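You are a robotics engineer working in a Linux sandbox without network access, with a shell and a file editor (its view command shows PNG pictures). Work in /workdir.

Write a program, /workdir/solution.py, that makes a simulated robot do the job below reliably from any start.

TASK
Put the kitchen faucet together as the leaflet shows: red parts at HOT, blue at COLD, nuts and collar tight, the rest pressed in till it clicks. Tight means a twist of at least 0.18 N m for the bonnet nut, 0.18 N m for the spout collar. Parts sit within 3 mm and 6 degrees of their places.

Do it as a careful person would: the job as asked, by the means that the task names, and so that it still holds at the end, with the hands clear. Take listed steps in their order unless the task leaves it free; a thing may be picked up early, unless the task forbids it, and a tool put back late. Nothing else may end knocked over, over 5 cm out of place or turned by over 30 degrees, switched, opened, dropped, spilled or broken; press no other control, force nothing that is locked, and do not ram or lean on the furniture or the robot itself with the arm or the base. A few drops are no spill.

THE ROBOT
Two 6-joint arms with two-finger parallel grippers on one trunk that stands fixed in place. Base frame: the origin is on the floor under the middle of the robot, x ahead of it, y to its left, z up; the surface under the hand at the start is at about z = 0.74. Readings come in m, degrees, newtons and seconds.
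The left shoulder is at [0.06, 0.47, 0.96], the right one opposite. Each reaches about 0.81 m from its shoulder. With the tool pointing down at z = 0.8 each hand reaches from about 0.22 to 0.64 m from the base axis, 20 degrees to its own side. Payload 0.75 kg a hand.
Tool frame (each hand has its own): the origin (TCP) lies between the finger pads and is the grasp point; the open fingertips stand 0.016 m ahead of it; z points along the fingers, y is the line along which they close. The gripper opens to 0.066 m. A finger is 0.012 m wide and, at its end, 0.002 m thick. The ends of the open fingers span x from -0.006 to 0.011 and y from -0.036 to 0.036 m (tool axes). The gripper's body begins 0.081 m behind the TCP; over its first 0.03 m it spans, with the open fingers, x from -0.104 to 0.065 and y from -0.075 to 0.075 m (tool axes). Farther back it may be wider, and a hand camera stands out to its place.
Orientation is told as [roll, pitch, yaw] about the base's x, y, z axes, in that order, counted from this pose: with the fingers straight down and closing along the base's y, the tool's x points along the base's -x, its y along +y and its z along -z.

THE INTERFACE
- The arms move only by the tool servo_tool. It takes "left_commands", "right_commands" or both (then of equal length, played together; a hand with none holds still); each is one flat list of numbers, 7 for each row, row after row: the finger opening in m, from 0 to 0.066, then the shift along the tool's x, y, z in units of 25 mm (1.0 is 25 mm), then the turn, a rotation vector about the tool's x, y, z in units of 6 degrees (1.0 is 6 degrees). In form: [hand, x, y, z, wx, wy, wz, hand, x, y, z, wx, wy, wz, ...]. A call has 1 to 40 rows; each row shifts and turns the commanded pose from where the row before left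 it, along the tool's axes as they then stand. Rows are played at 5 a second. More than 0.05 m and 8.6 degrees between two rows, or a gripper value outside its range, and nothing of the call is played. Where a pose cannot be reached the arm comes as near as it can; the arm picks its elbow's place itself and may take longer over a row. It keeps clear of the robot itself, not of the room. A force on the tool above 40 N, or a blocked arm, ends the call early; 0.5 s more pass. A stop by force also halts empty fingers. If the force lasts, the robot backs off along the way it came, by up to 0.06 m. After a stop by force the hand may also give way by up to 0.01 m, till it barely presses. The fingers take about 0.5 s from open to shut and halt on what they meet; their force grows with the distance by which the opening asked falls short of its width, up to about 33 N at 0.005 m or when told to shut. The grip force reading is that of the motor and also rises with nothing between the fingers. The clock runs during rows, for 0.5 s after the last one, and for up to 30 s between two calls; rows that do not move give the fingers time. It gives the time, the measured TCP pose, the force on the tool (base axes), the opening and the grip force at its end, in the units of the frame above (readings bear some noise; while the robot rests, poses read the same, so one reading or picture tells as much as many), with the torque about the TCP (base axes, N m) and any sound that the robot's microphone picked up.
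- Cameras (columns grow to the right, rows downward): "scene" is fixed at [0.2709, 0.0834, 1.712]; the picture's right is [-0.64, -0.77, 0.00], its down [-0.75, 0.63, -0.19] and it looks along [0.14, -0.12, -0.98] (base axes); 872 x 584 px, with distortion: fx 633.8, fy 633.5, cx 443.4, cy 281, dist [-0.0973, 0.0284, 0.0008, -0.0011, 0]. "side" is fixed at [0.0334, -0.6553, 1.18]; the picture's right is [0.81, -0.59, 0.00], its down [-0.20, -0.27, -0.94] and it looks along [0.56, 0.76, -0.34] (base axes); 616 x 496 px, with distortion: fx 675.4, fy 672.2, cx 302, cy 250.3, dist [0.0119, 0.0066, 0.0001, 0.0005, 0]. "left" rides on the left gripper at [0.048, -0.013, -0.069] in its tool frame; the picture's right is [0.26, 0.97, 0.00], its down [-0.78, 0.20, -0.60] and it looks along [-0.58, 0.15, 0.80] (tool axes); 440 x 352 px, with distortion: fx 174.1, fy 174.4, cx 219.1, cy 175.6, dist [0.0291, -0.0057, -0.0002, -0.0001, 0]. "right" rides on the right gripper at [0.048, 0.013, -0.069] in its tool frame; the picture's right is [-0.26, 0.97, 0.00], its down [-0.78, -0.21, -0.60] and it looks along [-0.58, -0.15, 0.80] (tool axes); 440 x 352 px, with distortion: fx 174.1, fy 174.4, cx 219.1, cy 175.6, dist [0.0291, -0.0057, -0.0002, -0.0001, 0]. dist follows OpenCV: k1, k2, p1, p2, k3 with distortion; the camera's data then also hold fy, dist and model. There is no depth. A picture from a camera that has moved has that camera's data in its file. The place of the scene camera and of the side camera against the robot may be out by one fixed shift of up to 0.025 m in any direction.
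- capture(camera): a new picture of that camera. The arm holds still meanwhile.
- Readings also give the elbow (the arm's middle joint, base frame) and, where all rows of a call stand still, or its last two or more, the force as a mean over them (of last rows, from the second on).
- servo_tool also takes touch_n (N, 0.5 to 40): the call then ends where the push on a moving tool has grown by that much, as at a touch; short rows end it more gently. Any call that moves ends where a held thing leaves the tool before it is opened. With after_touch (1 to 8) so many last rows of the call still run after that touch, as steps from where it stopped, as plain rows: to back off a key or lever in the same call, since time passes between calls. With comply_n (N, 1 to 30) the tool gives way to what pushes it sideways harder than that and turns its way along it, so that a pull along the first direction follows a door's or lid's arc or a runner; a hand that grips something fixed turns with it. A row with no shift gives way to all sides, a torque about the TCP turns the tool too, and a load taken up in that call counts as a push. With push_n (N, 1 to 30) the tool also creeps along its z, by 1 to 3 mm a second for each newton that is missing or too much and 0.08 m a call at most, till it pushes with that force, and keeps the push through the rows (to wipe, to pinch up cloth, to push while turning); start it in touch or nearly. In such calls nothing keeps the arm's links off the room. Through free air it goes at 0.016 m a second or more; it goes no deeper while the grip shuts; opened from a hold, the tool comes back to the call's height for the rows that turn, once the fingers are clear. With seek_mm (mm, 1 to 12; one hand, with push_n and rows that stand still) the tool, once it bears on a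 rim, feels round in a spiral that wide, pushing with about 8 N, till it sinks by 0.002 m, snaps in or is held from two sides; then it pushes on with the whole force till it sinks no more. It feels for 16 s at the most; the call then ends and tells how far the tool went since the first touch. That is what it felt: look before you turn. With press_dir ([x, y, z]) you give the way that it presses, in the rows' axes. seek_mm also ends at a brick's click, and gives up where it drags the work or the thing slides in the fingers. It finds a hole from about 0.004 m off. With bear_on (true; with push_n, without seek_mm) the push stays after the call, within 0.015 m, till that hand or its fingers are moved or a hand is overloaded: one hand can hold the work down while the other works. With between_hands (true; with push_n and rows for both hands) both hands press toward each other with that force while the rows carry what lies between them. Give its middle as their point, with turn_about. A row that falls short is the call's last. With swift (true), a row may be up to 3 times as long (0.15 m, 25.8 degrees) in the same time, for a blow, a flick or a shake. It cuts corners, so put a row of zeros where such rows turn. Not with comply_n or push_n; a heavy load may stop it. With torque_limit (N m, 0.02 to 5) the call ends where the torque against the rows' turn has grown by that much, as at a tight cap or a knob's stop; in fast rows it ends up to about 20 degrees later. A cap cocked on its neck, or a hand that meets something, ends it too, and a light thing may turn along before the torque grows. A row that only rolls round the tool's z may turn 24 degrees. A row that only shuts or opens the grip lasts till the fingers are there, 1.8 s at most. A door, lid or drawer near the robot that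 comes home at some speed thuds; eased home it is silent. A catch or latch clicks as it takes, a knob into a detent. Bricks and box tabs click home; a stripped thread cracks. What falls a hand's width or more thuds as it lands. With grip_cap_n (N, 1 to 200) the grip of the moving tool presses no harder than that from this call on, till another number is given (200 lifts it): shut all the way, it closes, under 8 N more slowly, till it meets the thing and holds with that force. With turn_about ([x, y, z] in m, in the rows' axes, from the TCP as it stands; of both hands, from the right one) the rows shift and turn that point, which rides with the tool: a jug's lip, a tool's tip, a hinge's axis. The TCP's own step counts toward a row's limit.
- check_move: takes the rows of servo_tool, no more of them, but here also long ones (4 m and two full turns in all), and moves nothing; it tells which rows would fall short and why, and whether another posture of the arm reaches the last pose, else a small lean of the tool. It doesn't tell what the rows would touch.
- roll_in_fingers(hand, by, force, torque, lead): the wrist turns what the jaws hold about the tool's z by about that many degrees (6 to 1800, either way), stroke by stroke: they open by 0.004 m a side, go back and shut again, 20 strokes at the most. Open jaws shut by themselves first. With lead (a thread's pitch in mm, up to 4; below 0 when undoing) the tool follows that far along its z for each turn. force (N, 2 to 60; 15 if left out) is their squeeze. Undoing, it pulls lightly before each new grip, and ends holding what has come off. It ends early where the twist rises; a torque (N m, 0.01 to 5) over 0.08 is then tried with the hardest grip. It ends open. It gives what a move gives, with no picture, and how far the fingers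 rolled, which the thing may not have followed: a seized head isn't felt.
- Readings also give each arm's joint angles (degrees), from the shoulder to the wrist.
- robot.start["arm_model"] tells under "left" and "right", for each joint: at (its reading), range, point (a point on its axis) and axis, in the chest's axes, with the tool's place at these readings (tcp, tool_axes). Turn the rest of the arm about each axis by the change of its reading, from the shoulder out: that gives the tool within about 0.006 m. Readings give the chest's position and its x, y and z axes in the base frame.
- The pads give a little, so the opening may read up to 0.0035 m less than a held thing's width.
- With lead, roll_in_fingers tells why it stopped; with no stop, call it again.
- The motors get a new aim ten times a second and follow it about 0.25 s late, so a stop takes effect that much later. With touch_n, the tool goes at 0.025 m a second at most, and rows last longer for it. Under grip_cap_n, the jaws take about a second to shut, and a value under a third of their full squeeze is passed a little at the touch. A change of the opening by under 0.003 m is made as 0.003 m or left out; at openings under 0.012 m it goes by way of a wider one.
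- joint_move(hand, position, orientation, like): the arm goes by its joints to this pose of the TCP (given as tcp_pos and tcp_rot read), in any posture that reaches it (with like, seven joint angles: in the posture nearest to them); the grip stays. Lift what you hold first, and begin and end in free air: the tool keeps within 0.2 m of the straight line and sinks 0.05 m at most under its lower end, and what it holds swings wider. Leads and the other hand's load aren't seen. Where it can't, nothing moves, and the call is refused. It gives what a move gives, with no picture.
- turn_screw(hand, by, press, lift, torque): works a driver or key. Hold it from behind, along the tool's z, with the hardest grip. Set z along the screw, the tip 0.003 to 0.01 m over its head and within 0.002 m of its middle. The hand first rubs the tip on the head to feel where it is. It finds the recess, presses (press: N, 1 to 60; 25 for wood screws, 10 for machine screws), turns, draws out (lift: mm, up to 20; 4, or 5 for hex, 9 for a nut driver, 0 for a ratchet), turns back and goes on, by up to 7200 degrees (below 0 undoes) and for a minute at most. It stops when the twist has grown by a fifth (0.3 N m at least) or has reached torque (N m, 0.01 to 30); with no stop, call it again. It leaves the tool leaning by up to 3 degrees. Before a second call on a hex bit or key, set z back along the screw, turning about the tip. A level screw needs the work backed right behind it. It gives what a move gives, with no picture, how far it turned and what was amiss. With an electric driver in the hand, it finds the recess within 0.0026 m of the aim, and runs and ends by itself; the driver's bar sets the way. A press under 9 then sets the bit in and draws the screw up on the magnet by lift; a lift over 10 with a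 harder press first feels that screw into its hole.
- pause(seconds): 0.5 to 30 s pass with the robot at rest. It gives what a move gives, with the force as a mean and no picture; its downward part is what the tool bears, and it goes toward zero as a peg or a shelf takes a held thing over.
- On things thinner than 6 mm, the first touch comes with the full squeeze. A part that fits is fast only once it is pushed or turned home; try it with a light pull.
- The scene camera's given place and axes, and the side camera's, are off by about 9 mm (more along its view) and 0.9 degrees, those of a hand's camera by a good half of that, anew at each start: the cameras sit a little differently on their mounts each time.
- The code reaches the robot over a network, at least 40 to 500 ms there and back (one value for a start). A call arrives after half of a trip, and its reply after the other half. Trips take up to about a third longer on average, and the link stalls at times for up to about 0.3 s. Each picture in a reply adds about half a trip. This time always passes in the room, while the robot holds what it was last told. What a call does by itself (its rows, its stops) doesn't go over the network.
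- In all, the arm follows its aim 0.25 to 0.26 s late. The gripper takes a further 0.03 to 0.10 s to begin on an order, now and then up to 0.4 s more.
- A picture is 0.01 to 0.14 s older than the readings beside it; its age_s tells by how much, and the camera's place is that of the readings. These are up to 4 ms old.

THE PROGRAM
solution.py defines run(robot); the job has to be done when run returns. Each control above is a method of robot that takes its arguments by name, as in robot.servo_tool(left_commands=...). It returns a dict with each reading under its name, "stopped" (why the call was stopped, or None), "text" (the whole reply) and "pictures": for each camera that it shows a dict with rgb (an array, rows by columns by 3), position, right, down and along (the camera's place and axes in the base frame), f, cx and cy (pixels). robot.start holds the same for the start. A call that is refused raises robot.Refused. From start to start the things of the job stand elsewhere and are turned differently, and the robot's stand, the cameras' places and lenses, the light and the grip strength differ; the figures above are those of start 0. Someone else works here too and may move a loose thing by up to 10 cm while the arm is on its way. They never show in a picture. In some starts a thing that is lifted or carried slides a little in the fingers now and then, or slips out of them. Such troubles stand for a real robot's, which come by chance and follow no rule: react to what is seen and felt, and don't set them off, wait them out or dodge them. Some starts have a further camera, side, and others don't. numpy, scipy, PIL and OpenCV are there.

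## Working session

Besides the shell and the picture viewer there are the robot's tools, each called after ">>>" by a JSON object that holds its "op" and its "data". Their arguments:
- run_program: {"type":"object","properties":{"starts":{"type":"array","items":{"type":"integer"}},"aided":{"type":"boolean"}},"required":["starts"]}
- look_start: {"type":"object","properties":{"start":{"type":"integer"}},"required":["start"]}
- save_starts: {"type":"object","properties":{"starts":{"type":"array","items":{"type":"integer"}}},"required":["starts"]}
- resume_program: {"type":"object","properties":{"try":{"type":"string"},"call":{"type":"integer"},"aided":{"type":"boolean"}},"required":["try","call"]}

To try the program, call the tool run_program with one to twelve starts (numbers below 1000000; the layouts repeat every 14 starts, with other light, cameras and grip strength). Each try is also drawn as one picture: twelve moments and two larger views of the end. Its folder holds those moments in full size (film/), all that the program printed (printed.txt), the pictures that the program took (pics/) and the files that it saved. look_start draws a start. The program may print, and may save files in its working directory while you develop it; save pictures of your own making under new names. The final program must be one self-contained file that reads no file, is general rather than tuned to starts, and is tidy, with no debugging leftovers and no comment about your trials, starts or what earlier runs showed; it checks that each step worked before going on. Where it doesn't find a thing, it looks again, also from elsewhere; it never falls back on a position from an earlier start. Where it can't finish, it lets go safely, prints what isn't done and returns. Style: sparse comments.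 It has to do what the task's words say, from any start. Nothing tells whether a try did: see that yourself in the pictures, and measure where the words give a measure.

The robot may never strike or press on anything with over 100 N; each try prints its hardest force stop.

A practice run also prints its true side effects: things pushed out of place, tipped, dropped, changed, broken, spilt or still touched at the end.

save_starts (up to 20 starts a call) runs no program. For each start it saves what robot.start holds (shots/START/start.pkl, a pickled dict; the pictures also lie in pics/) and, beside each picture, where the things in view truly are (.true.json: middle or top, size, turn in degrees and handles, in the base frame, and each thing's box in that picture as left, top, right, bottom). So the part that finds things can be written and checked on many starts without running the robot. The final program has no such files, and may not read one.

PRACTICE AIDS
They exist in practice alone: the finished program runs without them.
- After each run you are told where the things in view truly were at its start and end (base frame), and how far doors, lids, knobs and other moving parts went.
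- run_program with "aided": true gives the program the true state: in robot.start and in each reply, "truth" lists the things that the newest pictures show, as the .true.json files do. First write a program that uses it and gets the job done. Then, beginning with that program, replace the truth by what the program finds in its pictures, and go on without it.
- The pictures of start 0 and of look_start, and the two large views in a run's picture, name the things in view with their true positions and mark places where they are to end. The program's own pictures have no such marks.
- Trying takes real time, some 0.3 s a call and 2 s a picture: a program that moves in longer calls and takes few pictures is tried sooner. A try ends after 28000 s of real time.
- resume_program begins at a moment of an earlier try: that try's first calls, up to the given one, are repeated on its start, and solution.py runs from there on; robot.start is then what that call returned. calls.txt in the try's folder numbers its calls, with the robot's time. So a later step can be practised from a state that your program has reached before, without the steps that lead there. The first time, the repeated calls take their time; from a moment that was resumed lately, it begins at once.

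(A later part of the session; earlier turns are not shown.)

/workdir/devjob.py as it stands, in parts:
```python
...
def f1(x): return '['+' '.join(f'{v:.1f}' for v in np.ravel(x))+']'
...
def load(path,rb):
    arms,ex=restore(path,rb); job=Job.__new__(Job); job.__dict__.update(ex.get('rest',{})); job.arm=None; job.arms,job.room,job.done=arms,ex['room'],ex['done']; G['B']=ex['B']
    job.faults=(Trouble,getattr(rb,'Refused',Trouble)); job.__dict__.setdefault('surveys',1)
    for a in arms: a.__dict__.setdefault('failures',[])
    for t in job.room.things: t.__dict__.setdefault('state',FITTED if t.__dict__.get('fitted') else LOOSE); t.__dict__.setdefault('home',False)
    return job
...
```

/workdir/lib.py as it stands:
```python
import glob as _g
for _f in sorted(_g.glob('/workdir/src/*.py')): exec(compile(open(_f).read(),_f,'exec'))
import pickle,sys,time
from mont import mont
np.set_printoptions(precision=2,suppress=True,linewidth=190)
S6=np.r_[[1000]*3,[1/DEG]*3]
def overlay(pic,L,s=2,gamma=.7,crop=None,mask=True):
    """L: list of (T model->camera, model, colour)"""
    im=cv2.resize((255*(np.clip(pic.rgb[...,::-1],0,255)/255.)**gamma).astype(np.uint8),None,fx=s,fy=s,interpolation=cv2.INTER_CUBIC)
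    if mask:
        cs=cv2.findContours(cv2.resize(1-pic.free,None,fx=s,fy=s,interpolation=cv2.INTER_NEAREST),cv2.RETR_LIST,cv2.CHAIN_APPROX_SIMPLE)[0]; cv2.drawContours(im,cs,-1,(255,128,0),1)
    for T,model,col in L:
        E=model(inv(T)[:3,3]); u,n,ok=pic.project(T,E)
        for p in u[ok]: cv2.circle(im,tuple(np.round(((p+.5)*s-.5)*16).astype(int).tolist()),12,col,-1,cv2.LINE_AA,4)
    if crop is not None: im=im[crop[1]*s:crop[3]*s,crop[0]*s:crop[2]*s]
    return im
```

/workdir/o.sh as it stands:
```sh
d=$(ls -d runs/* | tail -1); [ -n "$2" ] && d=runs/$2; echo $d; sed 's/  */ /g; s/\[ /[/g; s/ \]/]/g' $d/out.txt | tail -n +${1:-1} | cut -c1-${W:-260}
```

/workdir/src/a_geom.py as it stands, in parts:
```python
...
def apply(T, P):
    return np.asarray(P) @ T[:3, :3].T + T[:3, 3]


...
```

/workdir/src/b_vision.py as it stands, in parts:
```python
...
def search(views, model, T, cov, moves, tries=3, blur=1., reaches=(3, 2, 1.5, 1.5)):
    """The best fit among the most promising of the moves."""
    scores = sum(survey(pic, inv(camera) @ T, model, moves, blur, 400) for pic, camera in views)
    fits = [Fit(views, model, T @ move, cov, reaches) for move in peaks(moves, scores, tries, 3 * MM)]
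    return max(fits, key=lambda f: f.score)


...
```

>>> {"op": "resume_program", "data": {"try": "032_start65", "call": 696, "aided": true}}

```text
start 65: the program ran to its end; ended at 1450 s after 191 calls; force stops 2, the hardest at 40 N; side effects: none; picture: runs/034_start65/film.png
truly, at the start (base frame, m): red valve cartridge middle [0.416, 0.257, 0.772], turned -92.0 degrees; blue valve cartridge middle [0.471, 0.255, 0.772], turned -92.0 degrees; spout bushing middle [0.4, -0.236, 0.778], turned -85.0 degrees; bonnet nut middle [0.427, 0.128, 0.749], turned -73.0 degrees; bonnet nut middle [0.337, 0.136, 0.749], turned -77.0 degrees; cross handle middle [0.342, -0.071, 0.756], turned -118.0 degrees; cross handle middle [0.3, -0.219, 0.756], turned -69.0 degrees; red index button middle [0.52, 0.252, 0.76], turned -92.0 degrees; blue index button middle [0.565, 0.25, 0.76], turned -92.0 degrees; spout collar middle [0.405, 0.016, 0.752], turned -69.0 degrees; gooseneck spout middle [0.491, -0.194, 0.852], turned -85.0 degrees; cartridge board middle [0.488, 0.254, 0.749], turned -92.0 degrees; spout board middle [0.474, -0.213, 0.762], turned -85.0 degrees
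truly, at the end (base frame, m): red valve cartridge middle [0.51, 0.102, 0.838], turned -107.0 degrees; blue valve cartridge middle [0.51, -0.102, 0.838], turned 162.0 degrees; spout bushing middle [0.51, 0.0, 0.829], turned -28.0 degrees; bonnet nut middle [0.51, -0.102, 0.834], turned 142.0 degrees; bonnet nut middle [0.51, 0.101, 0.834], turned -70.0 degrees; cross handle middle [0.51, -0.102, 0.866], turned -90.0 degrees; cross handle middle [0.51, 0.101, 0.866], turned 0.0 degrees; red index button middle [0.519, 0.252, 0.76], turned -93.0 degrees; blue index button middle [0.564, 0.251, 0.76], turned -92.0 degrees; spout collar middle [0.51, 0.0, 0.837], turned -84.0 degrees; gooseneck spout middle [0.455, 0.0, 0.918], turned -90.0 degrees; spout board middle [0.471, -0.215, 0.762], turned -85.0 degrees; cartridge board middle [0.487, 0.254, 0.749], turned -93.0 degrees
done 9
```

```bash
cd /workdir; W=150 sh o.sh 1 034_start65 | grep -v "push\|way " | cut -d' ' -f1,3- | grep -v FINAL | head -90
```

```text
runs/034_start65
696 DEV shift cross handle 0.7754623610471569
696 pick right cross handle [-208.6 -218.9 739.9] az 66 lean 10 strain 0.2
698 locate reg[-0.2 0.1 0.2] q 0.51 s 70 alt [] d [-0.4 -0.1 1.3] | true-est [-0.1 -0.0 0.2] yaw 21 tilt 0
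700 locate reg[0.1 0.1 -0.1] q 0.51 s 70 alt [] d [0.4 -0.2 -2.5] | true-est [-0.6 -0.0 0.2] yaw 21 tilt 0
704 locate reg[0.0 -0.2 -0.0] q 0.63 s 82 alt [] d [-0.5 0.6 1.1] | true-est [0.1 -0.4 0.3] yaw 21 tilt 0
708 grip r F[-0.4 -0.5 0.3] Mz -0.06 w 25.3 31.0 
711 inspect reg[-0.1 0.2 0.2] q 0.52 s 52 d [-0.7 0.1 -0.7 -0.0 -0.3 -0.4] w 25.1 foot[-211.3 -117.5 -56.6] tilt[-0.1 -0.0] yaw 21.6 | true-est 
711 set_down [-105.0 5.0 740.0]
713 inspect reg[-0.2 0.4 -0.2] q 0.67 s 68 d [0.2 -0.0 -0.4 -0.0 0.1 -0.2] w 25.1 foot[-107.1 3.6 -63.6] tilt[0.2 0.1] yaw -14.5 | true-est [2.6
723 set down
723 STEP 6 spout cpu 5
723 pick right spout [37.9 -188.8 741.8] az 95 lean 45 strain 3.2
725 locate reg[0.6 -0.7 0.1] q 0.78 s 104 alt [] d [0.5 0.2 0.8] | true-est [-0.2 -0.3 0.4] yaw 5 tilt 1
728 locate reg[-0.0 0.0 0.2] q 0.78 s 73 alt [] d [-0.1 -1.0 -1.7] | true-est [-0.2 0.7 0.4] yaw 5 tilt 1
730 locate reg[0.2 -0.1 0.0] q 0.78 s 62 alt [] d [-0.4 0.3 0.1] | true-est [0.1 0.4 0.5] yaw 5 tilt 1
732 grip r F[0.3 -0.4 1.5] Mz -0.11 w 17.3 32.6 
736 inspect reg[-0.0 -0.1 -0.2] q 0.80 s 71 d [0.4 -0.2 0.1 0.1 0.2 -0.1] w 17.1 foot[34.9 -89.6 -38.3] tilt[-0.5 0.7] yaw 4.3 | true-est [1.2 1
740 inspect reg[0.2 -0.1 0.0] q 0.70 s 220 d [0.2 0.2 -0.2 -0.2 -0.2 -0.4] w 17.1 foot[-0.1 -2.2 27.5] tilt[-0.2 0.4] yaw 0.5 | true-est [2.1 1.
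745 inspect reg[-0.1 0.1 0.0] q 0.71 s 224 d [-0.1 -0.0 0.2 0.2 0.0 0.2] w 17.1 foot[-0.0 0.1 20.2] tilt[-0.3 0.0] yaw -0.2 | true-est [2.1 0.1 
750 inspect reg[-0.3 0.1 0.0] q 0.58 s 180 d [0.9 0.2 -0.3 0.2 0.1 -0.1] w 17.3 foot[-0.3 -2.0 -21.6] tilt[-0.2 0.4] yaw 0.4 | true-est [2.3 2.2
756 inspect reg[-0.2 0.1 0.0] q 0.63 s 197 d [-0.1 -0.1 0.6 -0.3 1.0 0.1] w 17.1 foot[-0.2 -1.2 -24.3] tilt[0.3 1.5] yaw 0.8 | true-est [3.2 3.4
762 inspect reg[-0.1 0.0 -0.0] q 0.60 s 186 d [-0.7 -0.1 0.6 0.2 -0.3 0.3] w 17.1 foot[0.0 0.5 -22.5] tilt[0.3 1.0] yaw 0.3 | true-est [3.0 1.7 
773 CHECK spout reg[-0.0 -0.1 -0.2] rise -2.1 q 0.77 yaw -0.7 | true-est [2.1 0.2 0.0] yaw 0 tilt 0
773 STEP 7 cross handle cpu 14
773 pick left cross handle [-105.1 5.3 740.0] az -150 lean 25 strain 2.5
776 locate reg[-1.2 -0.8 0.1] q 0.59 s 87 alt [1.8 2.0] d [1.7 1.8 1.1] | true-est [0.5 0.5 -0.0] yaw -17 tilt 0
778 locate reg[-0.1 -0.0 -0.0] q 0.52 s 74 alt [] d [0.5 -0.2 -2.1] | true-est [0.1 0.8 0.0] yaw -17 tilt 0
783 locate reg[0.1 0.1 0.0] q 0.59 s 84 alt [] d [0.1 0.5 -0.3] | true-est [-0.2 0.3 0.0] yaw -17 tilt 0
787 grip l F[1.2 -3.2 -1.0] Mz -0.04 w 25.3 30.2 
790 inspect-SLID reg[-0.2 -0.2 -0.2] q 0.57 s 60 d [5.0 0.3 -5.3 -0.2 16.3 0.6] w 25.1 foot[-95.4 12.2 -50.0] tilt[-13.9 -7.9] yaw -17.3 | true-
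790 set_down [-166.7 95.8 740.0]
793 inspect reg- q 0.56 s 60 d [-0.3 0.2 0.4 0.2 0.1 -0.7] w 25.1 foot[-166.6 -4.7 -66.2] tilt[-0.3 -0.0] yaw 106.3 | true-est [1.0 -1.0 -4.8] y
804 set down
804 pick left cross handle [-165.7 95.6 740.0] az -30 lean 20 strain 0.6
806 locate reg[-0.5 -0.3 0.2] q 0.60 s 81 alt [] d [-0.8 0.5 2.8] | true-est [0.3 -0.8 -0.0] yaw 106 tilt 0
808 locate reg[0.2 0.1 -0.1] q 0.61 s 78 alt [] d [-0.2 0.4 0.4] | true-est [0.7 -0.4 0.0] yaw 106 tilt 0
814 locate reg[-0.3 0.3 0.1] q 0.59 s 74 alt [] d [0.4 0.2 -0.4] | true-est [1.0 -0.7 0.1] yaw 106 tilt 0
817 grip l F[1.1 -0.9 4.7] Mz 0.06 w 28.2 32.3 
820 inspect reg[0.2 -0.2 0.2] q 0.58 s 57 d [0.8 0.1 -0.4 -0.0 0.1 -0.0] w 27.8 foot[-170.4 -5.0 -58.1] tilt[0.7 -0.7] yaw 107.6 | true-est [-0.
822 inspect reg[-0.2 -0.3 -0.2] q 0.59 s 58 d [0.4 0.1 0.0 -0.1 -0.3 -0.1] w 27.7 foot[-3.5 1.6 46.5] tilt[0.0 0.1] yaw 90.1 | true-est [0.8 -0.
828 inspect reg[0.2 0.0 -0.2] q 0.58 s 56 d [-0.2 -0.1 0.2 0.0 0.1 0.2] w 27.5 foot[0.4 -0.1 35.6] tilt[-0.1 -0.2] yaw 89.2 | true-est [1.0 -0.3
839 CHECK cross handle reg[-0.0 -0.2 0.0] rise 0.8 q 0.62 yaw 87.6 | true-est [0.4 -0.4 0.3] yaw 90 tilt 0
839 STEP 8 cross handle cpu 29
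839 pick right cross handle [-167.5 -71.5 739.9] az 16 lean 20 strain 0.8
842 locate reg[0.3 0.1 0.1] q 0.60 s 81 alt [] d [-0.2 0.7 0.1] | true-est [0.9 0.2 0.1] yaw -28 tilt 0
844 locate reg[0.1 0.1 -0.0] q 0.51 s 68 alt [] d [-0.0 -0.2 1.6] | true-est [0.7 0.4 0.1] yaw -28 tilt 0
849 locate reg[0.0 0.0 0.1] q 0.55 s 71 alt [] d [0.2 0.1 -0.3] | true-est [0.7 0.2 0.2] yaw -28 tilt 0
851 grip r F[0.8 1.0 -0.3] Mz 0.04 w 25.4 30.7 
854 inspect-SLID reg[-0.0 -0.1 0.0] q 0.64 s 66 d [-4.4 -0.1 2.4 -0.1 -8.5 -0.1] w 25.4 foot[-162.4 34.5 -58.8] tilt[-7.7 -2.9] yaw 62.5 | true-
856 inspect reg[-0.0 -0.5 -0.6] q 0.60 s 62 d [0.6 -0.2 -0.5 -0.2 0.2 -1.2] w 25.4 foot[-1.7 -1.8 49.3] tilt[0.5 -0.1] yaw 91.0 | true-est [0.4 
862 inspect reg[0.1 0.3 0.2] q 0.60 s 63 d [0.1 0.1 -0.1 -0.0 -0.1 0.5] w 25.4 foot[-0.0 0.4 36.0] tilt[-0.2 -0.0] yaw 89.3 | true-est [-0.2 -1.
867 inspect reg[-0.1 -0.5 0.1] q 0.55 s 57 d [-0.1 -0.0 0.0 0.0 -0.0 -0.5] w 25.4 foot[0.5 1.2 38.1] tilt[-0.7 -0.4] yaw 89.8 | true-est [-0.8 -
873 inspect reg[0.0 0.5 0.1] q 0.60 s 63 d [0.1 0.0 -0.1 0.0 0.1 0.3] w 25.4 foot[-0.8 0.6 35.8] tilt[0.2 0.1] yaw 90.2 | true-est [-0.4 -1.8 -0
883 CHECK cross handle reg[-0.0 0.0 -0.4] rise 0.9 q 0.61 yaw 90.2 | true-est [0.7 -0.2 0.3] yaw 0 tilt 0
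887 END done 9 cpu 32
```

```bash
cd /workdir; for s in 67 72; do W=175 sh o.sh 1 032_start$s | awk '/STEP 6/,/STEP 7/' | awk '/pick right spout/,0' | grep -v "way \|locate" | head -12; done; cat tev.py; cat t54.py
```

```text
656 t1279 pick right spout [-10.9 -234.8 741.9] az 95 lean 45 strain 3.4
665 t1303 grip r F[3.5 -1.0 2.8] Mz 0.06 w 17.2 33.3 
669 t1310 inspect reg[-0.1 -0.4 0.1] q 0.82 s 76 d [-0.0 0.2 0.0 -0.0 0.1 -0.0] w 17.2 foot[-8.7 -139.0 -35.8] tilt[-0.6 0.1] yaw 1.5 | true-est [0.8 0.4 1.8] yaw 1 tilt 1
673 t1318 inspect reg[0.5 0.4 -0.4] q 0.61 s 192 d [-0.2 -0.0 0.6 0.1 0.3 0.0] w 17.2 foot[2.1 1.0 30.1] tilt[-0.2 0.6] yaw 0.1 | true-est [1.9 1.8 2.9] yaw 0 tilt 1
678 t1324 inspect reg[-0.2 0.1 -0.0] q 0.60 s 192 d [-0.1 0.0 -0.1 0.6 -0.3 0.5] w 17.2 foot[-0.2 -0.1 19.7] tilt[-0.2 -0.1] yaw -0.8 | true-est [2.1 -0.1 3.3] yaw 0 tilt 0
679 t1328 push 0 r F[-10.7 -7.0 -1.0] Mz 0.04 w 17.2 foot[0.4 -0.8 11.2] tilt[0.1 0.3] yaw -0.1 
680 t1332 push 0 r F[0.8 2.0 1.7] Mz 0.05 w 17.2 foot[-0.3 1.7 -21.0] tilt[-0.1 -0.4] yaw 0.3 
682 t1332 inspect reg[-0.2 0.0 0.0] q 0.50 s 164 d [-0.1 -0.1 0.6 1.0 0.6 1.0] w 17.2 foot[-0.1 1.4 -21.3] tilt[-0.1 0.2] yaw -1.1 | true-est [2.1 0.4 3.3] yaw 1 tilt 1
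688 t1338 inspect-SLID reg[-0.2 0.0 0.0] q 0.57 s 185 d [5.0 0.0 4.4 -0.8 -0.1 -0.9] w 17.2 foot[-0.2 1.2 -29.8] tilt[-0.0 -0.2] yaw 0.3 | true-est [2.2 -0.3 9.8] yaw 1 tilt 1
695 t1346 inspect reg[-0.2 0.1 -0.0] q 0.52 s 166 d [0.1 0.3 -0.4 0.1 -0.4 0.2] w 17.2 foot[-0.3 0.2 -21.1] tilt[0.6 -0.1] yaw 0.1 | true-est [4.3 0.6 10.1] yaw 1 tilt 1
696 t1349 push 4 r F[-4.1 -1.5 1.3] Mz -0.04 w 17.2 foot[-1.1 -1.3 -32.4] tilt[-0.0 0.4] yaw 0.5 
697 t1351 push 8 r F[-7.1 -3.8 8.9] Mz -0.10 w 17.2 foot[-0.3 -0.8 -34.7] tilt[-0.0 -0.2] yaw 0.6 
832 t1570 pick right spout [71.8 -214.5 741.8] az 83 lean 45 strain 3.1
848 t1602 grip r F[6.5 2.1 -0.1] Mz -0.10 w 17.2 32.2 
852 t1608 inspect reg[-0.0 0.1 0.2] q 0.67 s 64 d [0.9 0.2 0.6 0.1 -0.1 0.0] w 17.2 foot[68.3 -115.2 -37.9] tilt[-0.5 0.3] yaw -6.2 | true-est [1.6 0.3 2.9] yaw -8 tilt 1
856 t1616 inspect reg[0.1 -0.0 0.1] q 0.63 s 201 d [-1.5 -0.2 0.4 1.3 -0.2 0.5] w 17.2 foot[2.6 0.5 29.8] tilt[-0.7 0.5] yaw -1.3 | true-est [0.5 0.8 -2.8] yaw -1 tilt 1
863 t1624 inspect reg[-0.2 0.1 0.1] q 0.61 s 197 d [-0.8 -0.1 -0.5 0.4 -0.1 0.4] w 17.2 foot[-0.7 0.7 21.0] tilt[-0.3 -0.3] yaw -0.2 | true-est [1.8 -0.4 -2.0] yaw 1 tilt 0
869 t1630 inspect reg[-0.2 0.1 -0.1] q 0.58 s 187 d [0.7 0.1 0.3 -0.3 0.2 -0.2] w 17.2 foot[-0.6 -1.2 17.4] tilt[0.0 0.1] yaw 0.2 | true-est [1.7 0.5 -1.4] yaw 1 tilt 0
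875 t1636 inspect reg[-0.1 0.0 0.0] q 0.61 s 196 d [-0.9 0.0 -0.4 0.1 0.1 -0.0] w 17.2 foot[-0.6 -1.3 18.3] tilt[-0.1 0.4] yaw 0.2 | true-est [1.6 0.6 -2.3] yaw 1 tilt 0
878 t1642 push 0 r F[-6.2 -4.7 0.0] Mz -0.07 w 17.2 foot[-0.5 0.1 8.8] tilt[-0.1 0.1] yaw -0.0 
879 t1646 push 0 r F[1.0 1.4 1.9] Mz 0.03 w 17.2 foot[0.2 -0.0 -20.0] tilt[-0.1 0.1] yaw -0.4 
881 t1646 inspect reg[-0.1 0.0 -0.0] q 0.51 s 164 d [-0.9 -0.1 -0.7 -0.2 0.1 0.1] w 17.2 foot[0.2 -0.3 -19.0] tilt[0.1 0.2] yaw -0.3 | true-est [1.9 -0.3 -3.0] yaw 0 tilt 0
888 t1653 inspect-SLID reg[-0.1 0.0 0.0] q 0.58 s 185 d [6.4 -0.0 6.7 -0.0 -0.1 0.1] w 17.2 foot[0.0 1.1 -30.9] tilt[0.1 -0.1] yaw -0.3 | true-est [2.1 -0.7 5.9] yaw 0 tilt 0
895 t1661 inspect reg[-0.1 0.0 -0.0] q 0.59 s 189 d [-1.2 0.1 -1.5 0.3 -0.2 0.1] w 17.2 foot[0.1 -0.1 -22.1] tilt[-0.0 0.0] yaw -0.4 | true-est [1.9 -0.6 4.1] yaw 0 tilt 0
"""lists jumps in the true places that happen while no hand is near, and stops/sounds"""
import pickle,sys,numpy as np,glob
def events(run):
    L=pickle.load(open(f'{run}/log.pkl','rb')); last={}; tcp={}; w={}
    for n,name,k,r in L:
        for s in('left','right'):
            if s+'_tcp_pos' in r: tcp[s]=np.array(r[s+'_tcp_pos']); w[s]=r[s+'_width']
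        if r.get('stopped') or (r.get('heard') and r['heard']!='snap'): print(' ',n,r.get('time'),'stopped:',str(r.get('stopped'))[:150],'heard:',r.get('heard'))
        cur={}
        for t in r.get('truth') or []: cur.setdefault(t['name'],[]).append(t)
        for nm,ts in cur.items():
            old=last.get(nm,[])
            if len(ts)>=len(old):
                for t in ts:
                    if len(old)==len(ts) and len(tcp)==2:
                        o=min(old,key=lambda o:np.linalg.norm(np.subtract(o['centre'],t['centre'])))
                        d=np.subtract(t['centre'],o['centre']); near=min(np.linalg.norm(p-t['centre']) for p in tcp.values())
                        if np.linalg.norm(d)>.006 and near>(.1 if 'goose' in nm else .04): print(' ',n,r.get('time'),nm,o['centre'],'->',t['centre'],'tilt',t['tilt'],'yaw',o['yaw'],t['yaw'],f'near {near:.2f}')
                last[nm]=ts
for run in sorted(glob.glob('/workdir/runs/'+sys.argv[1]+'*')):
    try: print(run.split('/')[-1]); events(run)
    except Exception as e: print('  ',repr(e)[:80])
import pickle,sys,numpy as np
run=sys.argv[1]; a0,a1=int(sys.argv[2]),int(sys.argv[3]); keys=sys.argv[4].split(',')
for n,name,k,r in pickle.load(open(f'runs/{run}/log.pkl','rb')):
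    if a0<=n<=a1: print(n,name[:5],r.get('time'),r.get('heard') or '',[(t['name'],t['centre'],t['yaw'],t['tilt']) for t in r.get('truth') or [] if any(x in t['name'] for x in keys)])
```

```bash
cd /workdir; cat > t62.py <<'E'
# true place of the held part in the tool frame: change between the inspect after the pick and the next one
from devjob import *
import glob,re
for run in sorted(glob.glob('runs/029*')+glob.glob('runs/032*')+glob.glob('runs/027*')):
    try: D=pickle.load(open(run+'/pics.pkl','rb'))
    except Exception as e: print(run,e); continue
    D={d['n']:d for d in D}; prev=None; out=[]
    for l in open(run+'/out.txt'):
        if ' pick ' in l: prev=None; k=0; name=re.search(r'pick \w+ (.*?) \[',l).group(1)
        if 'push' in l and prev is not None and k>1: k=99
        m=re.search(r'inspect.*true-est \[(.*?)\].*tilt (\d+)',l)
        if m:
            d=D.get(int(l.split()[0]))
            if d is None or d['held'] is None: continue
            T=d['L'][0][1]; tool=T@inv(d['held']); p=apply(inv(tool),T[:3,3]+np.array(m.group(1).split(),float)*MM)*1000; k+=1
            if prev is not None and k<5 and norm(p-prev)>3: out.append(f"{l.split()[0]} {name[-7:]} k{k} {f1(p-prev)}")
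            prev=p
    if out: print(run[5:8],run[-2:],' | '.join(out))
E
python t62.py
```

```text
027 40 476 net nut k2 [-2.8 0.3 2.6]
027 43 721  handle k2 [-6.6 -0.3 2.2]
027 44 100 rtridge k2 [2.9 -1.9 -2.9] | 135 rtridge k2 [1.0 0.9 3.3] | 891  handle k2 [-13.8 0.0 5.0] | 918  handle k2 [-10.5 0.3 4.2] | 924  handle k3 [2.5 0.5 -4.6] | 1047  button k2 [2.0 2.1 1.6]
027 45 52 bushing k2 [-3.3 0.9 3.9] | 56 bushing k3 [3.4 -0.3 -2.4] | 838  handle k2 [-9.2 0.3 -0.3]
027 46 541 net nut k2 [-1.4 0.6 -2.9] | 713  handle k2 [-7.2 -0.3 2.9] | 744  handle k2 [3.6 0.1 -6.0] | 750  handle k3 [-8.6 0.2 5.1] | 827  handle k2 [-15.2 -0.2 5.5] | 833  handle k3 [3.3 -0.1 -3.9] | 926  button k2 [-0.4 0.6 -3.6]
027 47 88 rtridge k2 [-0.1 0.2 -3.5] | 136 rtridge k2 [-1.5 1.4 -2.2] | 650  handle k2 [-12.8 0.6 -0.8]
027 48 679  handle k2 [-18.0 0.8 2.5] | 706  handle k2 [7.3 -0.5 -0.7] | 712  handle k3 [-23.1 -0.0 10.9] | 718  handle k4 [3.8 -0.2 -5.6] | 747  handle k2 [-4.0 -0.1 0.4]
027 49 109 rtridge k2 [2.9 -1.2 -4.8] | 172 rtridge k3 [-3.1 -0.7 0.9] | 177 rtridge k4 [4.8 -0.1 -1.3]
027 50 140 rtridge k2 [0.2 0.5 6.5] | 715  handle k2 [-1.5 0.8 -2.9]
027 51 333 net nut k2 [-3.8 1.1 3.7] | 480 net nut k2 [-2.2 0.9 2.0]
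029 52 604  handle k2 [-17.1 -0.5 4.3] | 715  handle k2 [-3.6 0.6 -3.0]
029 53 681  handle k2 [6.4 0.3 -6.2] | 708  button k2 [1.1 -0.7 -3.5] | 836  handle k2 [-6.9 0.2 -0.7]
029 54 167 rtridge k2 [-2.5 -0.8 1.9] | 775  handle k2 [-8.9 -1.7 -4.8] | 808  handle k2 [-13.8 0.4 -6.3] | 814  handle k3 [-3.1 -0.8 2.3] | 820  handle k4 [3.5 0.9 0.8] | 876  button k2 [-3.1 -1.0 -0.3]
029 55 57 bushing k2 [-2.3 -2.2 -1.2] | 128 rtridge k2 [-3.1 0.5 -0.1] | 150 rtridge k2 [-2.1 -0.0 3.1] | 654  button k2 [-2.1 0.7 -2.5] | 729  handle k2 [-6.0 0.5 2.6] | 770  handle k2 [-6.5 0.5 -2.9]
029 56 601  handle k2 [-1.5 -0.0 -2.7] | 719  handle k2 [-17.7 1.4 5.0] | 752  handle k2 [-2.9 0.3 -2.7]
029 58 126 rtridge k2 [2.2 -0.7 2.4] | 481 net nut k2 [0.3 1.1 -5.0] | 729  handle k2 [-4.6 -0.6 0.0]
029 59 695  handle k2 [-5.9 -0.5 -0.1] | 727  handle k2 [-6.1 -0.1 -2.4] | 786  button k2 [-1.2 -0.8 -2.8]
029 60 84 rtridge k2 [1.1 0.1 -3.6] | 154 rtridge k2 [-0.9 1.2 -2.8] | 755  handle k2 [2.6 1.1 -3.0] | 761  handle k3 [-4.0 -0.2 1.1] | 829  button k2 [-1.1 1.6 -3.0]
029 61 56 bushing k2 [4.6 -0.3 -0.9] | 145 rtridge k2 [6.0 1.0 -1.4]
029 62 749  handle k2 [-9.3 -0.2 -1.0] | 788  handle k3 [5.6 0.1 -4.3] | 794  handle k4 [-7.5 0.6 3.3]
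029 64 604  handle k2 [-19.3 0.1 13.5]
032 63 626  button k2 [0.6 1.7 2.5] | 757  handle k2 [-1.0 0.4 -4.7] | 763  handle k3 [3.5 -0.9 -0.4] | 769  handle k4 [-4.3 0.3 -0.6] | 798  handle k2 [-11.8 -0.2 -1.0]
032 64 815  button k2 [-0.1 1.6 -3.6]
032 65 56 bushing k3 [0.8 0.4 3.4] | 713  button k2 [-1.2 0.8 -2.7] | 792  handle k2 [-12.7 -0.0 -4.6]
032 66 97 rtridge k2 [0.8 1.7 -3.0] | 755  handle k2 [-3.4 2.0 1.8] | 792  handle k2 [2.6 -0.7 2.8] | 865  button k2 [-2.2 -0.4 3.1]
032 67 127 rtridge k2 [-0.9 1.4 -3.1] | 621  handle k2 [-3.7 -0.5 -1.5] | 647  button k2 [-0.5 -0.4 -3.5] | 722  handle k2 [-10.5 2.0 -1.1]
032 68 52 bushing k2 [-3.6 -0.2 1.4] | 546 net nut k2 [-1.1 -0.6 3.2] | 961  handle k2 [-2.5 -0.9 -2.1] | 1077  button k2 [-4.1 -0.3 -0.9]
032 69 756  handle k4 [-2.2 0.1 -2.8]
032 70 596  handle k2 [1.5 -0.4 3.8] | 759  handle k2 [-2.6 0.7 1.8]
032 72 52 bushing k2 [-1.3 0.4 3.1] | 84 rtridge k2 [4.2 -1.6 -0.2] | 114 rtridge k2 [-0.2 0.4 3.3] | 797  handle k2 [-10.8 -1.0 2.7] | 923  handle k2 [1.1 0.3 -5.1] | 929  handle k3 [-5.8 0.2 2.9]
032 73 761  handle k2 [-5.5 0.6 -2.2] | 797  handle k2 [1.4 -0.8 -2.6]
032 74 54 bushing k2 [0.6 0.4 -3.0] | 60 bushing k3 [-0.4 -0.0 4.3] | 512 net nut k2 [0.6 0.9 -3.0] | 657  handle k2 [-15.6 -1.0 0.9] | 804  handle k2 [7.2 -0.2 -4.1] | 807  handle k3 [-12.7 0.3 -2.9] | 857  button k2 [0.5 0.8 -3.5]
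```

```bash
cd /workdir; W=200 sh o.sh 1 032_start74 | awk '$1>=645 && $1<=665' | grep -v push;  W=200 sh o.sh 1 032_start74 | awk '$1>=795 && $1<=817'| grep -v push; W=200 sh o.sh 1 032_start65 | awk '$1>=785 && $1<=800'| grep -v push
```

```text
649 t1159 locate reg[0.0 -0.1 0.1] q 0.52 s 68 alt [] d [0.3 0.5 -0.2] | true-est [0.5 -0.4 -0.2] yaw -23 tilt 0
652 t1164 grip l F[3.5 -6.3 -0.2] Mz 0.08 w 26.2 29.3 
655 t1168 inspect-SLID reg[-0.1 0.0 -0.1] q 0.64 s 69 d [-1.8 -0.0 1.6 -0.0 -14.9 -0.1] w 25.5 foot[-122.4 41.8 -58.6] tilt[-5.8 13.4] yaw 66.2 | true-est [-2.1 6.5 -7.4] yaw -23 tilt 12
655 t1168 set_down [-166.7 51.6 740.0]
657 t1170 inspect reg[0.2 -0.1 -0.0] q 0.60 s 65 d [0.3 0.0 -0.4 0.0 0.1 0.4] w 25.5 foot[-166.1 -49.7 -66.7] tilt[0.1 -0.3] yaw 74.4 | true-est [-1.5 1.8 -0.3] yaw -15 tilt 3
797 t1392 locate reg[0.0 -0.0 0.0] q 0.47 s 62 alt [] d [0.3 0.2 0.6] | true-est [0.7 0.3 0.0] yaw 34 tilt 0
799 t1396 grip r F[3.9 2.0 -0.1] Mz 0.05 w 26.6 31.8 
802 t1399 inspect reg[-0.1 -0.2 -0.0] q 0.42 s 40 d [0.0 0.1 -0.2 0.0 -0.1 -0.1] w 25.5 foot[-194.6 -134.5 -57.5] tilt[0.4 0.3] yaw 36.8 | true-est [0.3 2.8 -8.5] yaw 36 tilt 11
802 t1399 way r 15 rows 74 nodes 13 edges 0.8s toll 0.1
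804 t1404 inspect-SLID reg[0.6 0.1 -0.8] q 0.51 s 52 d [-0.6 -0.1 1.1 -0.1 -12.2 -0.0] w 25.5 foot[0.0 5.0 49.2] tilt[-8.4 -8.5] yaw -0.2 | true-est [-2.5 -2.6 -8.2] yaw -1 tilt 12
807 t1408 inspect reg[0.1 0.0 -0.2] q 0.58 s 59 d [0.0 -0.1 0.4 -0.1 0.1 -0.5] w 25.1 foot[0.0 -0.4 33.9] tilt[0.3 -0.0] yaw 0.4 | true-est [-0.5 -0.2 0.1] yaw -1 tilt 0
817 t1422 CHECK cross handle reg[0.0 0.0 -0.2] rise 0.6 q 0.50 yaw -1.4 | true-est [0.6 -0.6 0.3] yaw -2 tilt 0
817 t1422 STEP 9 red button cpu 92
817 t1422 pick left red button [21.4 258.1 753.0] az -15 lean 10 strain 3.6
785 t1304 locate reg- q 0.59 s 75 alt [] d [-0.0 0.4 0.4] | true-est [-0.4 2.2 0.1] yaw -28 tilt 0
787 t1308 grip l F[2.4 -4.3 0.2] Mz -0.03 w 26.2 30.4 
790 t1311 inspect-SLID reg- q 0.64 s 66 d [0.6 0.0 -1.7 -0.1 -10.9 -0.4] w 25.4 foot[-167.6 26.0 -56.2] tilt[-2.7 10.2] yaw 62.9 | true-est [0.2 2.5 -9.8] yaw -28 tilt 12
790 t1311 way l 35 rows 97 nodes 147 edges 2.2s toll 1.1
792 t1321 inspect reg[0.8 -0.9 -0.4] q 0.66 s 67 d [0.2 0.0 -0.2 -0.1 0.0 -0.6] w 25.3 foot[-0.8 0.5 49.9] tilt[0.2 -0.0] yaw 90.5 | true-est [2.2 -0.9 -2.9] yaw -1 tilt 2
798 t1327 inspect reg[-0.2 0.2 -0.1] q 0.65 s 66 d [-0.2 -0.0 0.3 0.1 -0.2 0.2] w 25.3 foot[0.1 -0.4 33.4] tilt[-0.0 0.3] yaw 89.6 | true-est [2.3 -1.0 -3.4] yaw -2 tilt 2
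```

```bash
cd /workdir; for d in runs/032_start*; do grep -B2 -A2 "STOP" $d/out.txt | sed 's/  */ /g' | cut -c1-170 | sed "s/^/${d: -2} /"; done | head -70
```

```text
65 300 t499 stroke 9 9 0 l F[-10.8 8.5 2.1] Mz 0.00 w 38.7
65 306 t509 stroke -18 40 32 l F[-5.4 1.5 -0.1] Mz 0.32 w 39.8
65 310 t516 STOP stopped in row 3 (left hand): the force on the tool passed its limit at 40 N (the readings are from after the 
65 311 t517 TROUBLE Trouble stopped in row 3 (left hand): the force on the tool passed its limit at 40 N (the readings are from after the stop); the commanded pose is now th
65 313 t520 stroke 35 l F[22.5 -25.2 -8.5] Mz 0.35 w 39.4
65 313 t520 strokes right 28.0 [76. 16.]
65 320 t536 STOP stopped in row 3 (right hand): the force on the tool passed its limit at 40 N (the readings are from after the 
65 321 t537 TROUBLE Trouble stopped in row 3 (right hand): the force on the tool passed its limit at 40 N (the readings are from after the stop); the commanded pose is now t
65 323 t541 stroke 75 r F[18.6 17.1 -9.0] Mz 0.75 w 40.0
69 767 t1295 push 32 l F[10.3 -7.6 27.9] Mz -0.02 w 25.5 foot[-2.9 3.1 18.9] tilt[0.5 -0.5] yaw -0.1 
69 768 t1296 push 36 l F[12.4 -8.9 30.3] Mz 0.00 w 25.5 foot[-2.9 3.3 18.8] tilt[0.6 -0.4] yaw -0.1 
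69 769 t1297 STOP stopped in row 3 (left hand): the force on the tool passed its limit at 40 N (the readings are from after the 
69 771 t1299 push 0 l F[-15.2 12.7 5.6] Mz 0.00 w 25.9 foot[-1.6 1.6 18.8] tilt[0.7 -0.4] yaw -0.2 
69 772 t1302 push 0 l F[-0.8 1.3 -7.5] Mz 0.00 w 25.9 foot[-1.7 1.7 26.9] tilt[1.0 -0.8] yaw 0.0 
```

```bash
cd /workdir; W=150 sh o.sh 1 032_start65 | awk '$1>=215 && $1<=335' | cut -d' ' -f1,3-; W=150 sh o.sh 1 032_start69 | awk '$1>=745 && $1<=800' | cut -d' ' -f1,3-
```

```text
215 stroke 7 8 10 l F[-11.2 7.8 0.0] Mz 0.10 w 40.2
221 stroke 11 2 7 l F[-13.7 12.0 2.0] Mz 0.07 w 37.4
227 stroke 9 7 10 l F[-10.6 8.7 0.1] Mz 0.10 w 40.3
233 stroke 6 8 11 l F[-11.1 9.1 1.9] Mz 0.11 w 40.0
239 stroke 10 9 13 l F[-10.6 6.6 -0.2] Mz 0.13 w 37.4
245 stroke 12 9 11 l F[-12.1 10.4 -0.1] Mz 0.11 w 40.2
252 stroke 8 6 12 l F[-10.3 8.1 0.1] Mz 0.12 w 39.8
258 stroke 9 11 5 l F[-11.2 9.9 1.5] Mz 0.05 w 37.6
264 stroke 7 13 6 l F[-12.2 10.4 0.9] Mz 0.06 w 40.3
270 stroke 6 12 7 l F[-10.9 9.5 0.0] Mz 0.07 w 39.7
276 stroke 8 6 10 l F[-12.8 9.3 -0.2] Mz 0.10 w 37.4
282 stroke 7 10 7 l F[-11.7 9.3 0.3] Mz 0.07 w 40.2
288 stroke 7 9 7 l F[-10.7 8.7 0.7] Mz 0.07 w 39.8
294 stroke 14 11 13 l F[-9.6 6.8 0.2] Mz 0.13 w 37.6
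300 stroke 9 9 0 l F[-10.8 8.5 2.1] Mz 0.00 w 38.7
306 stroke -18 40 32 l F[-5.4 1.5 -0.1] Mz 0.32 w 39.8
310 STOP stopped in row 3 (left hand): the force on the tool passed its limit at 40 N (the readings are from after the 
311 TROUBLE Trouble stopped in row 3 (left hand): the force on the tool passed its limit at 40 N (the readings are from after the stop); the comm
313 stroke 35 l F[22.5 -25.2 -8.5] Mz 0.35 w 39.4
313 strokes right 28.0 [76. 16.]
320 STOP stopped in row 3 (right hand): the force on the tool passed its limit at 40 N (the readings are from after the 
321 TROUBLE Trouble stopped in row 3 (right hand): the force on the tool passed its limit at 40 N (the readings are from after the stop); the com
323 stroke 75 r F[18.6 17.1 -9.0] Mz 0.75 w 40.0
323 strokes right 42.0 [56. 6.]
323 way r 6 rows 57 nodes 6 edges 0.5s toll 0.0
332 stroke 1 42 35 r F[-17.4 -21.5 8.9] Mz 0.35 w 39.5
746 inspect reg[0.3 -0.8 -0.4] q 0.53 s 52 d [0.4 -0.1 -0.6 0.0 -0.2 -0.0] w 26.6 foot[-2.0 1.9 49.3] tilt[0.3 -0.1] yaw 0.1 | true-est [0.3 -0.
752 inspect-SLID reg[-0.1 -0.2 0.3] q 0.63 s 63 d [1.1 -0.1 -1.5 -0.2 -3.3 -0.6] w 26.6 foot[0.6 0.9 34.8] tilt[-2.4 2.6] yaw 0.4 | true-est [0.
756 inspect reg[0.1 0.1 -0.3] q 0.61 s 61 d [0.2 -0.1 -0.2 -0.1 -0.0 -0.1] w 26.6 foot[0.0 0.2 34.3] tilt[-0.2 -0.1] yaw 0.5 | true-est [1.3 -1.
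757 push 0 l F[-2.7 0.3 5.4] Mz 0.07 w 26.6 foot[1.1 -1.7 32.2] tilt[-0.5 0.7] yaw -0.3 
758 push 3 l F[-8.0 6.2 -0.6] Mz -0.07 w 25.9 foot[-3.2 3.5 27.3] tilt[0.9 -0.8] yaw -0.1 
759 push 0 l F[-3.3 3.5 9.0] Mz -0.08 w 25.5 foot[-2.8 3.1 21.2] tilt[0.5 -0.6] yaw -0.3 
760 push 4 l F[-3.8 5.2 11.6] Mz -0.12 w 25.5 foot[-2.8 3.0 20.8] tilt[0.5 -0.5] yaw -0.2 
761 push 8 l F[-2.0 1.7 14.3] Mz -0.06 w 25.5 foot[-2.7 3.2 20.7] tilt[0.5 -0.5] yaw -0.1 
762 push 12 l F[-4.2 4.1 17.7] Mz 0.01 w 25.5 foot[-2.7 3.2 20.4] tilt[0.6 -0.4] yaw -0.0 
763 push 16 l F[0.4 0.5 20.7] Mz -0.03 w 25.5 foot[-2.6 3.1 20.2] tilt[0.5 -0.5] yaw -0.1 
764 push 20 l F[2.6 -0.7 21.7] Mz -0.09 w 25.5 foot[-2.7 3.2 20.0] tilt[0.5 -0.5] yaw -0.1 
765 push 24 l F[12.7 -7.9 29.0] Mz -0.06 w 25.5 foot[-2.6 2.9 19.4] tilt[0.4 -0.4] yaw -0.0 
766 push 28 l F[5.5 -3.6 24.1] Mz -0.02 w 25.5 foot[-2.8 3.0 19.2] tilt[0.5 -0.4] yaw 0.0 
767 push 32 l F[10.3 -7.6 27.9] Mz -0.02 w 25.5 foot[-2.9 3.1 18.9] tilt[0.5 -0.5] yaw -0.1 
768 push 36 l F[12.4 -8.9 30.3] Mz 0.00 w 25.5 foot[-2.9 3.3 18.8] tilt[0.6 -0.4] yaw -0.1 
769 STOP stopped in row 3 (left hand): the force on the tool passed its limit at 40 N (the readings are from after the 
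771 push 0 l F[-15.2 12.7 5.6] Mz 0.00 w 25.9 foot[-1.6 1.6 18.8] tilt[0.7 -0.4] yaw -0.2 
772 push 0 l F[-0.8 1.3 -7.5] Mz 0.00 w 25.9 foot[-1.7 1.7 26.9] tilt[1.0 -0.8] yaw 0.0 
773 inspect reg[0.0 -0.1 -0.1] q 0.66 s 66 d [0.6 -0.0 0.2 -0.4 -0.2 -1.0] w 25.9 foot[-2.2 2.0 26.5] tilt[0.9 -0.6] yaw 1.0 | true-est [2.5 -2.
779 inspect reg[0.0 0.1 -0.1] q 0.55 s 54 d [-0.3 0.0 0.3 0.5 0.4 1.2] w 25.9 foot[1.7 -0.3 34.8] tilt[-0.1 -0.4] yaw -1.4 | true-est [1.7 -1.7 
781 inspect reg[-0.1 0.1 0.1] q 0.61 s 60 d [0.2 -0.0 -0.4 -0.4 -0.1 -1.1] w 25.9 foot[-0.4 0.3 34.0] tilt[0.7 0.0] yaw 1.1 | true-est [2.7 -2.3
782 push 0 l F[3.4 -2.0 9.4] Mz 0.05 w 25.9 foot[1.8 -1.9 33.3] tilt[-0.5 0.6] yaw 0.1 
783 push 3 l F[0.6 -0.1 4.5] Mz -0.05 w 25.9 foot[0.6 -1.1 33.2] tilt[-0.3 0.2] yaw -0.0 
785 SEEK it sank and bears again, or is held from l F[-4.2 2.8 -2.6] Mz 0.02 w 25.2 foot[-4.9 4.6 25.2] tilt[1.2 -1.7] yaw 0.2 []
786 push 0 l F[-0.1 0.2 10.9] Mz -0.10 w 21.0 foot[0.8 -0.7 21.9] tilt[-0.4 0.4] yaw -0.1 
787 push 4 l F[-1.6 0.8 10.8] Mz -0.09 w 21.0 foot[0.6 -0.6 21.9] tilt[-0.3 0.4] yaw 0.3 
788 push 8 l F[-1.7 -0.2 12.6] Mz 0.09 w 21.0 foot[0.2 -0.4 21.8] tilt[-0.3 0.3] yaw -0.3 
789 push 12 l F[-3.4 2.2 14.6] Mz -0.06 w 21.3 foot[-0.1 0.3 21.6] tilt[-0.1 0.3] yaw -0.1 
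790 push 16 l F[2.4 -2.2 18.1] Mz 0.08 w 21.3 foot[0.1 -0.1 20.7] tilt[-0.2 0.4] yaw 0.1 snap
791 push 0 l F[-8.4 6.9 2.7] Mz -0.02 w 21.3 foot[-0.2 -0.6 20.9] tilt[0.1 0.1] yaw 0.1 
794 CHECK cross handle reg[0.1 -0.3 0.1] rise 0.8 q 0.63 yaw 3.1 | true-est [0.3 -0.0 0.3] yaw 1 tilt 0
794 STEP 8 cross handle cpu 86
794 pick right cross handle [-138.1 -169.4 740.5] az 34 lean 20 strain 0.4
797 locate reg[0.4 -0.0 0.2] q 0.56 s 77 alt [] d [-1.0 -0.1 -0.1] | true-est [0.9 -0.3 -0.5] yaw -12 tilt 0
799 locate reg[0.2 0.2 0.2] q 0.56 s 76 alt [] d [-0.2 0.0 -1.1] | true-est [1.1 -0.4 -0.5] yaw -12 tilt 0
```

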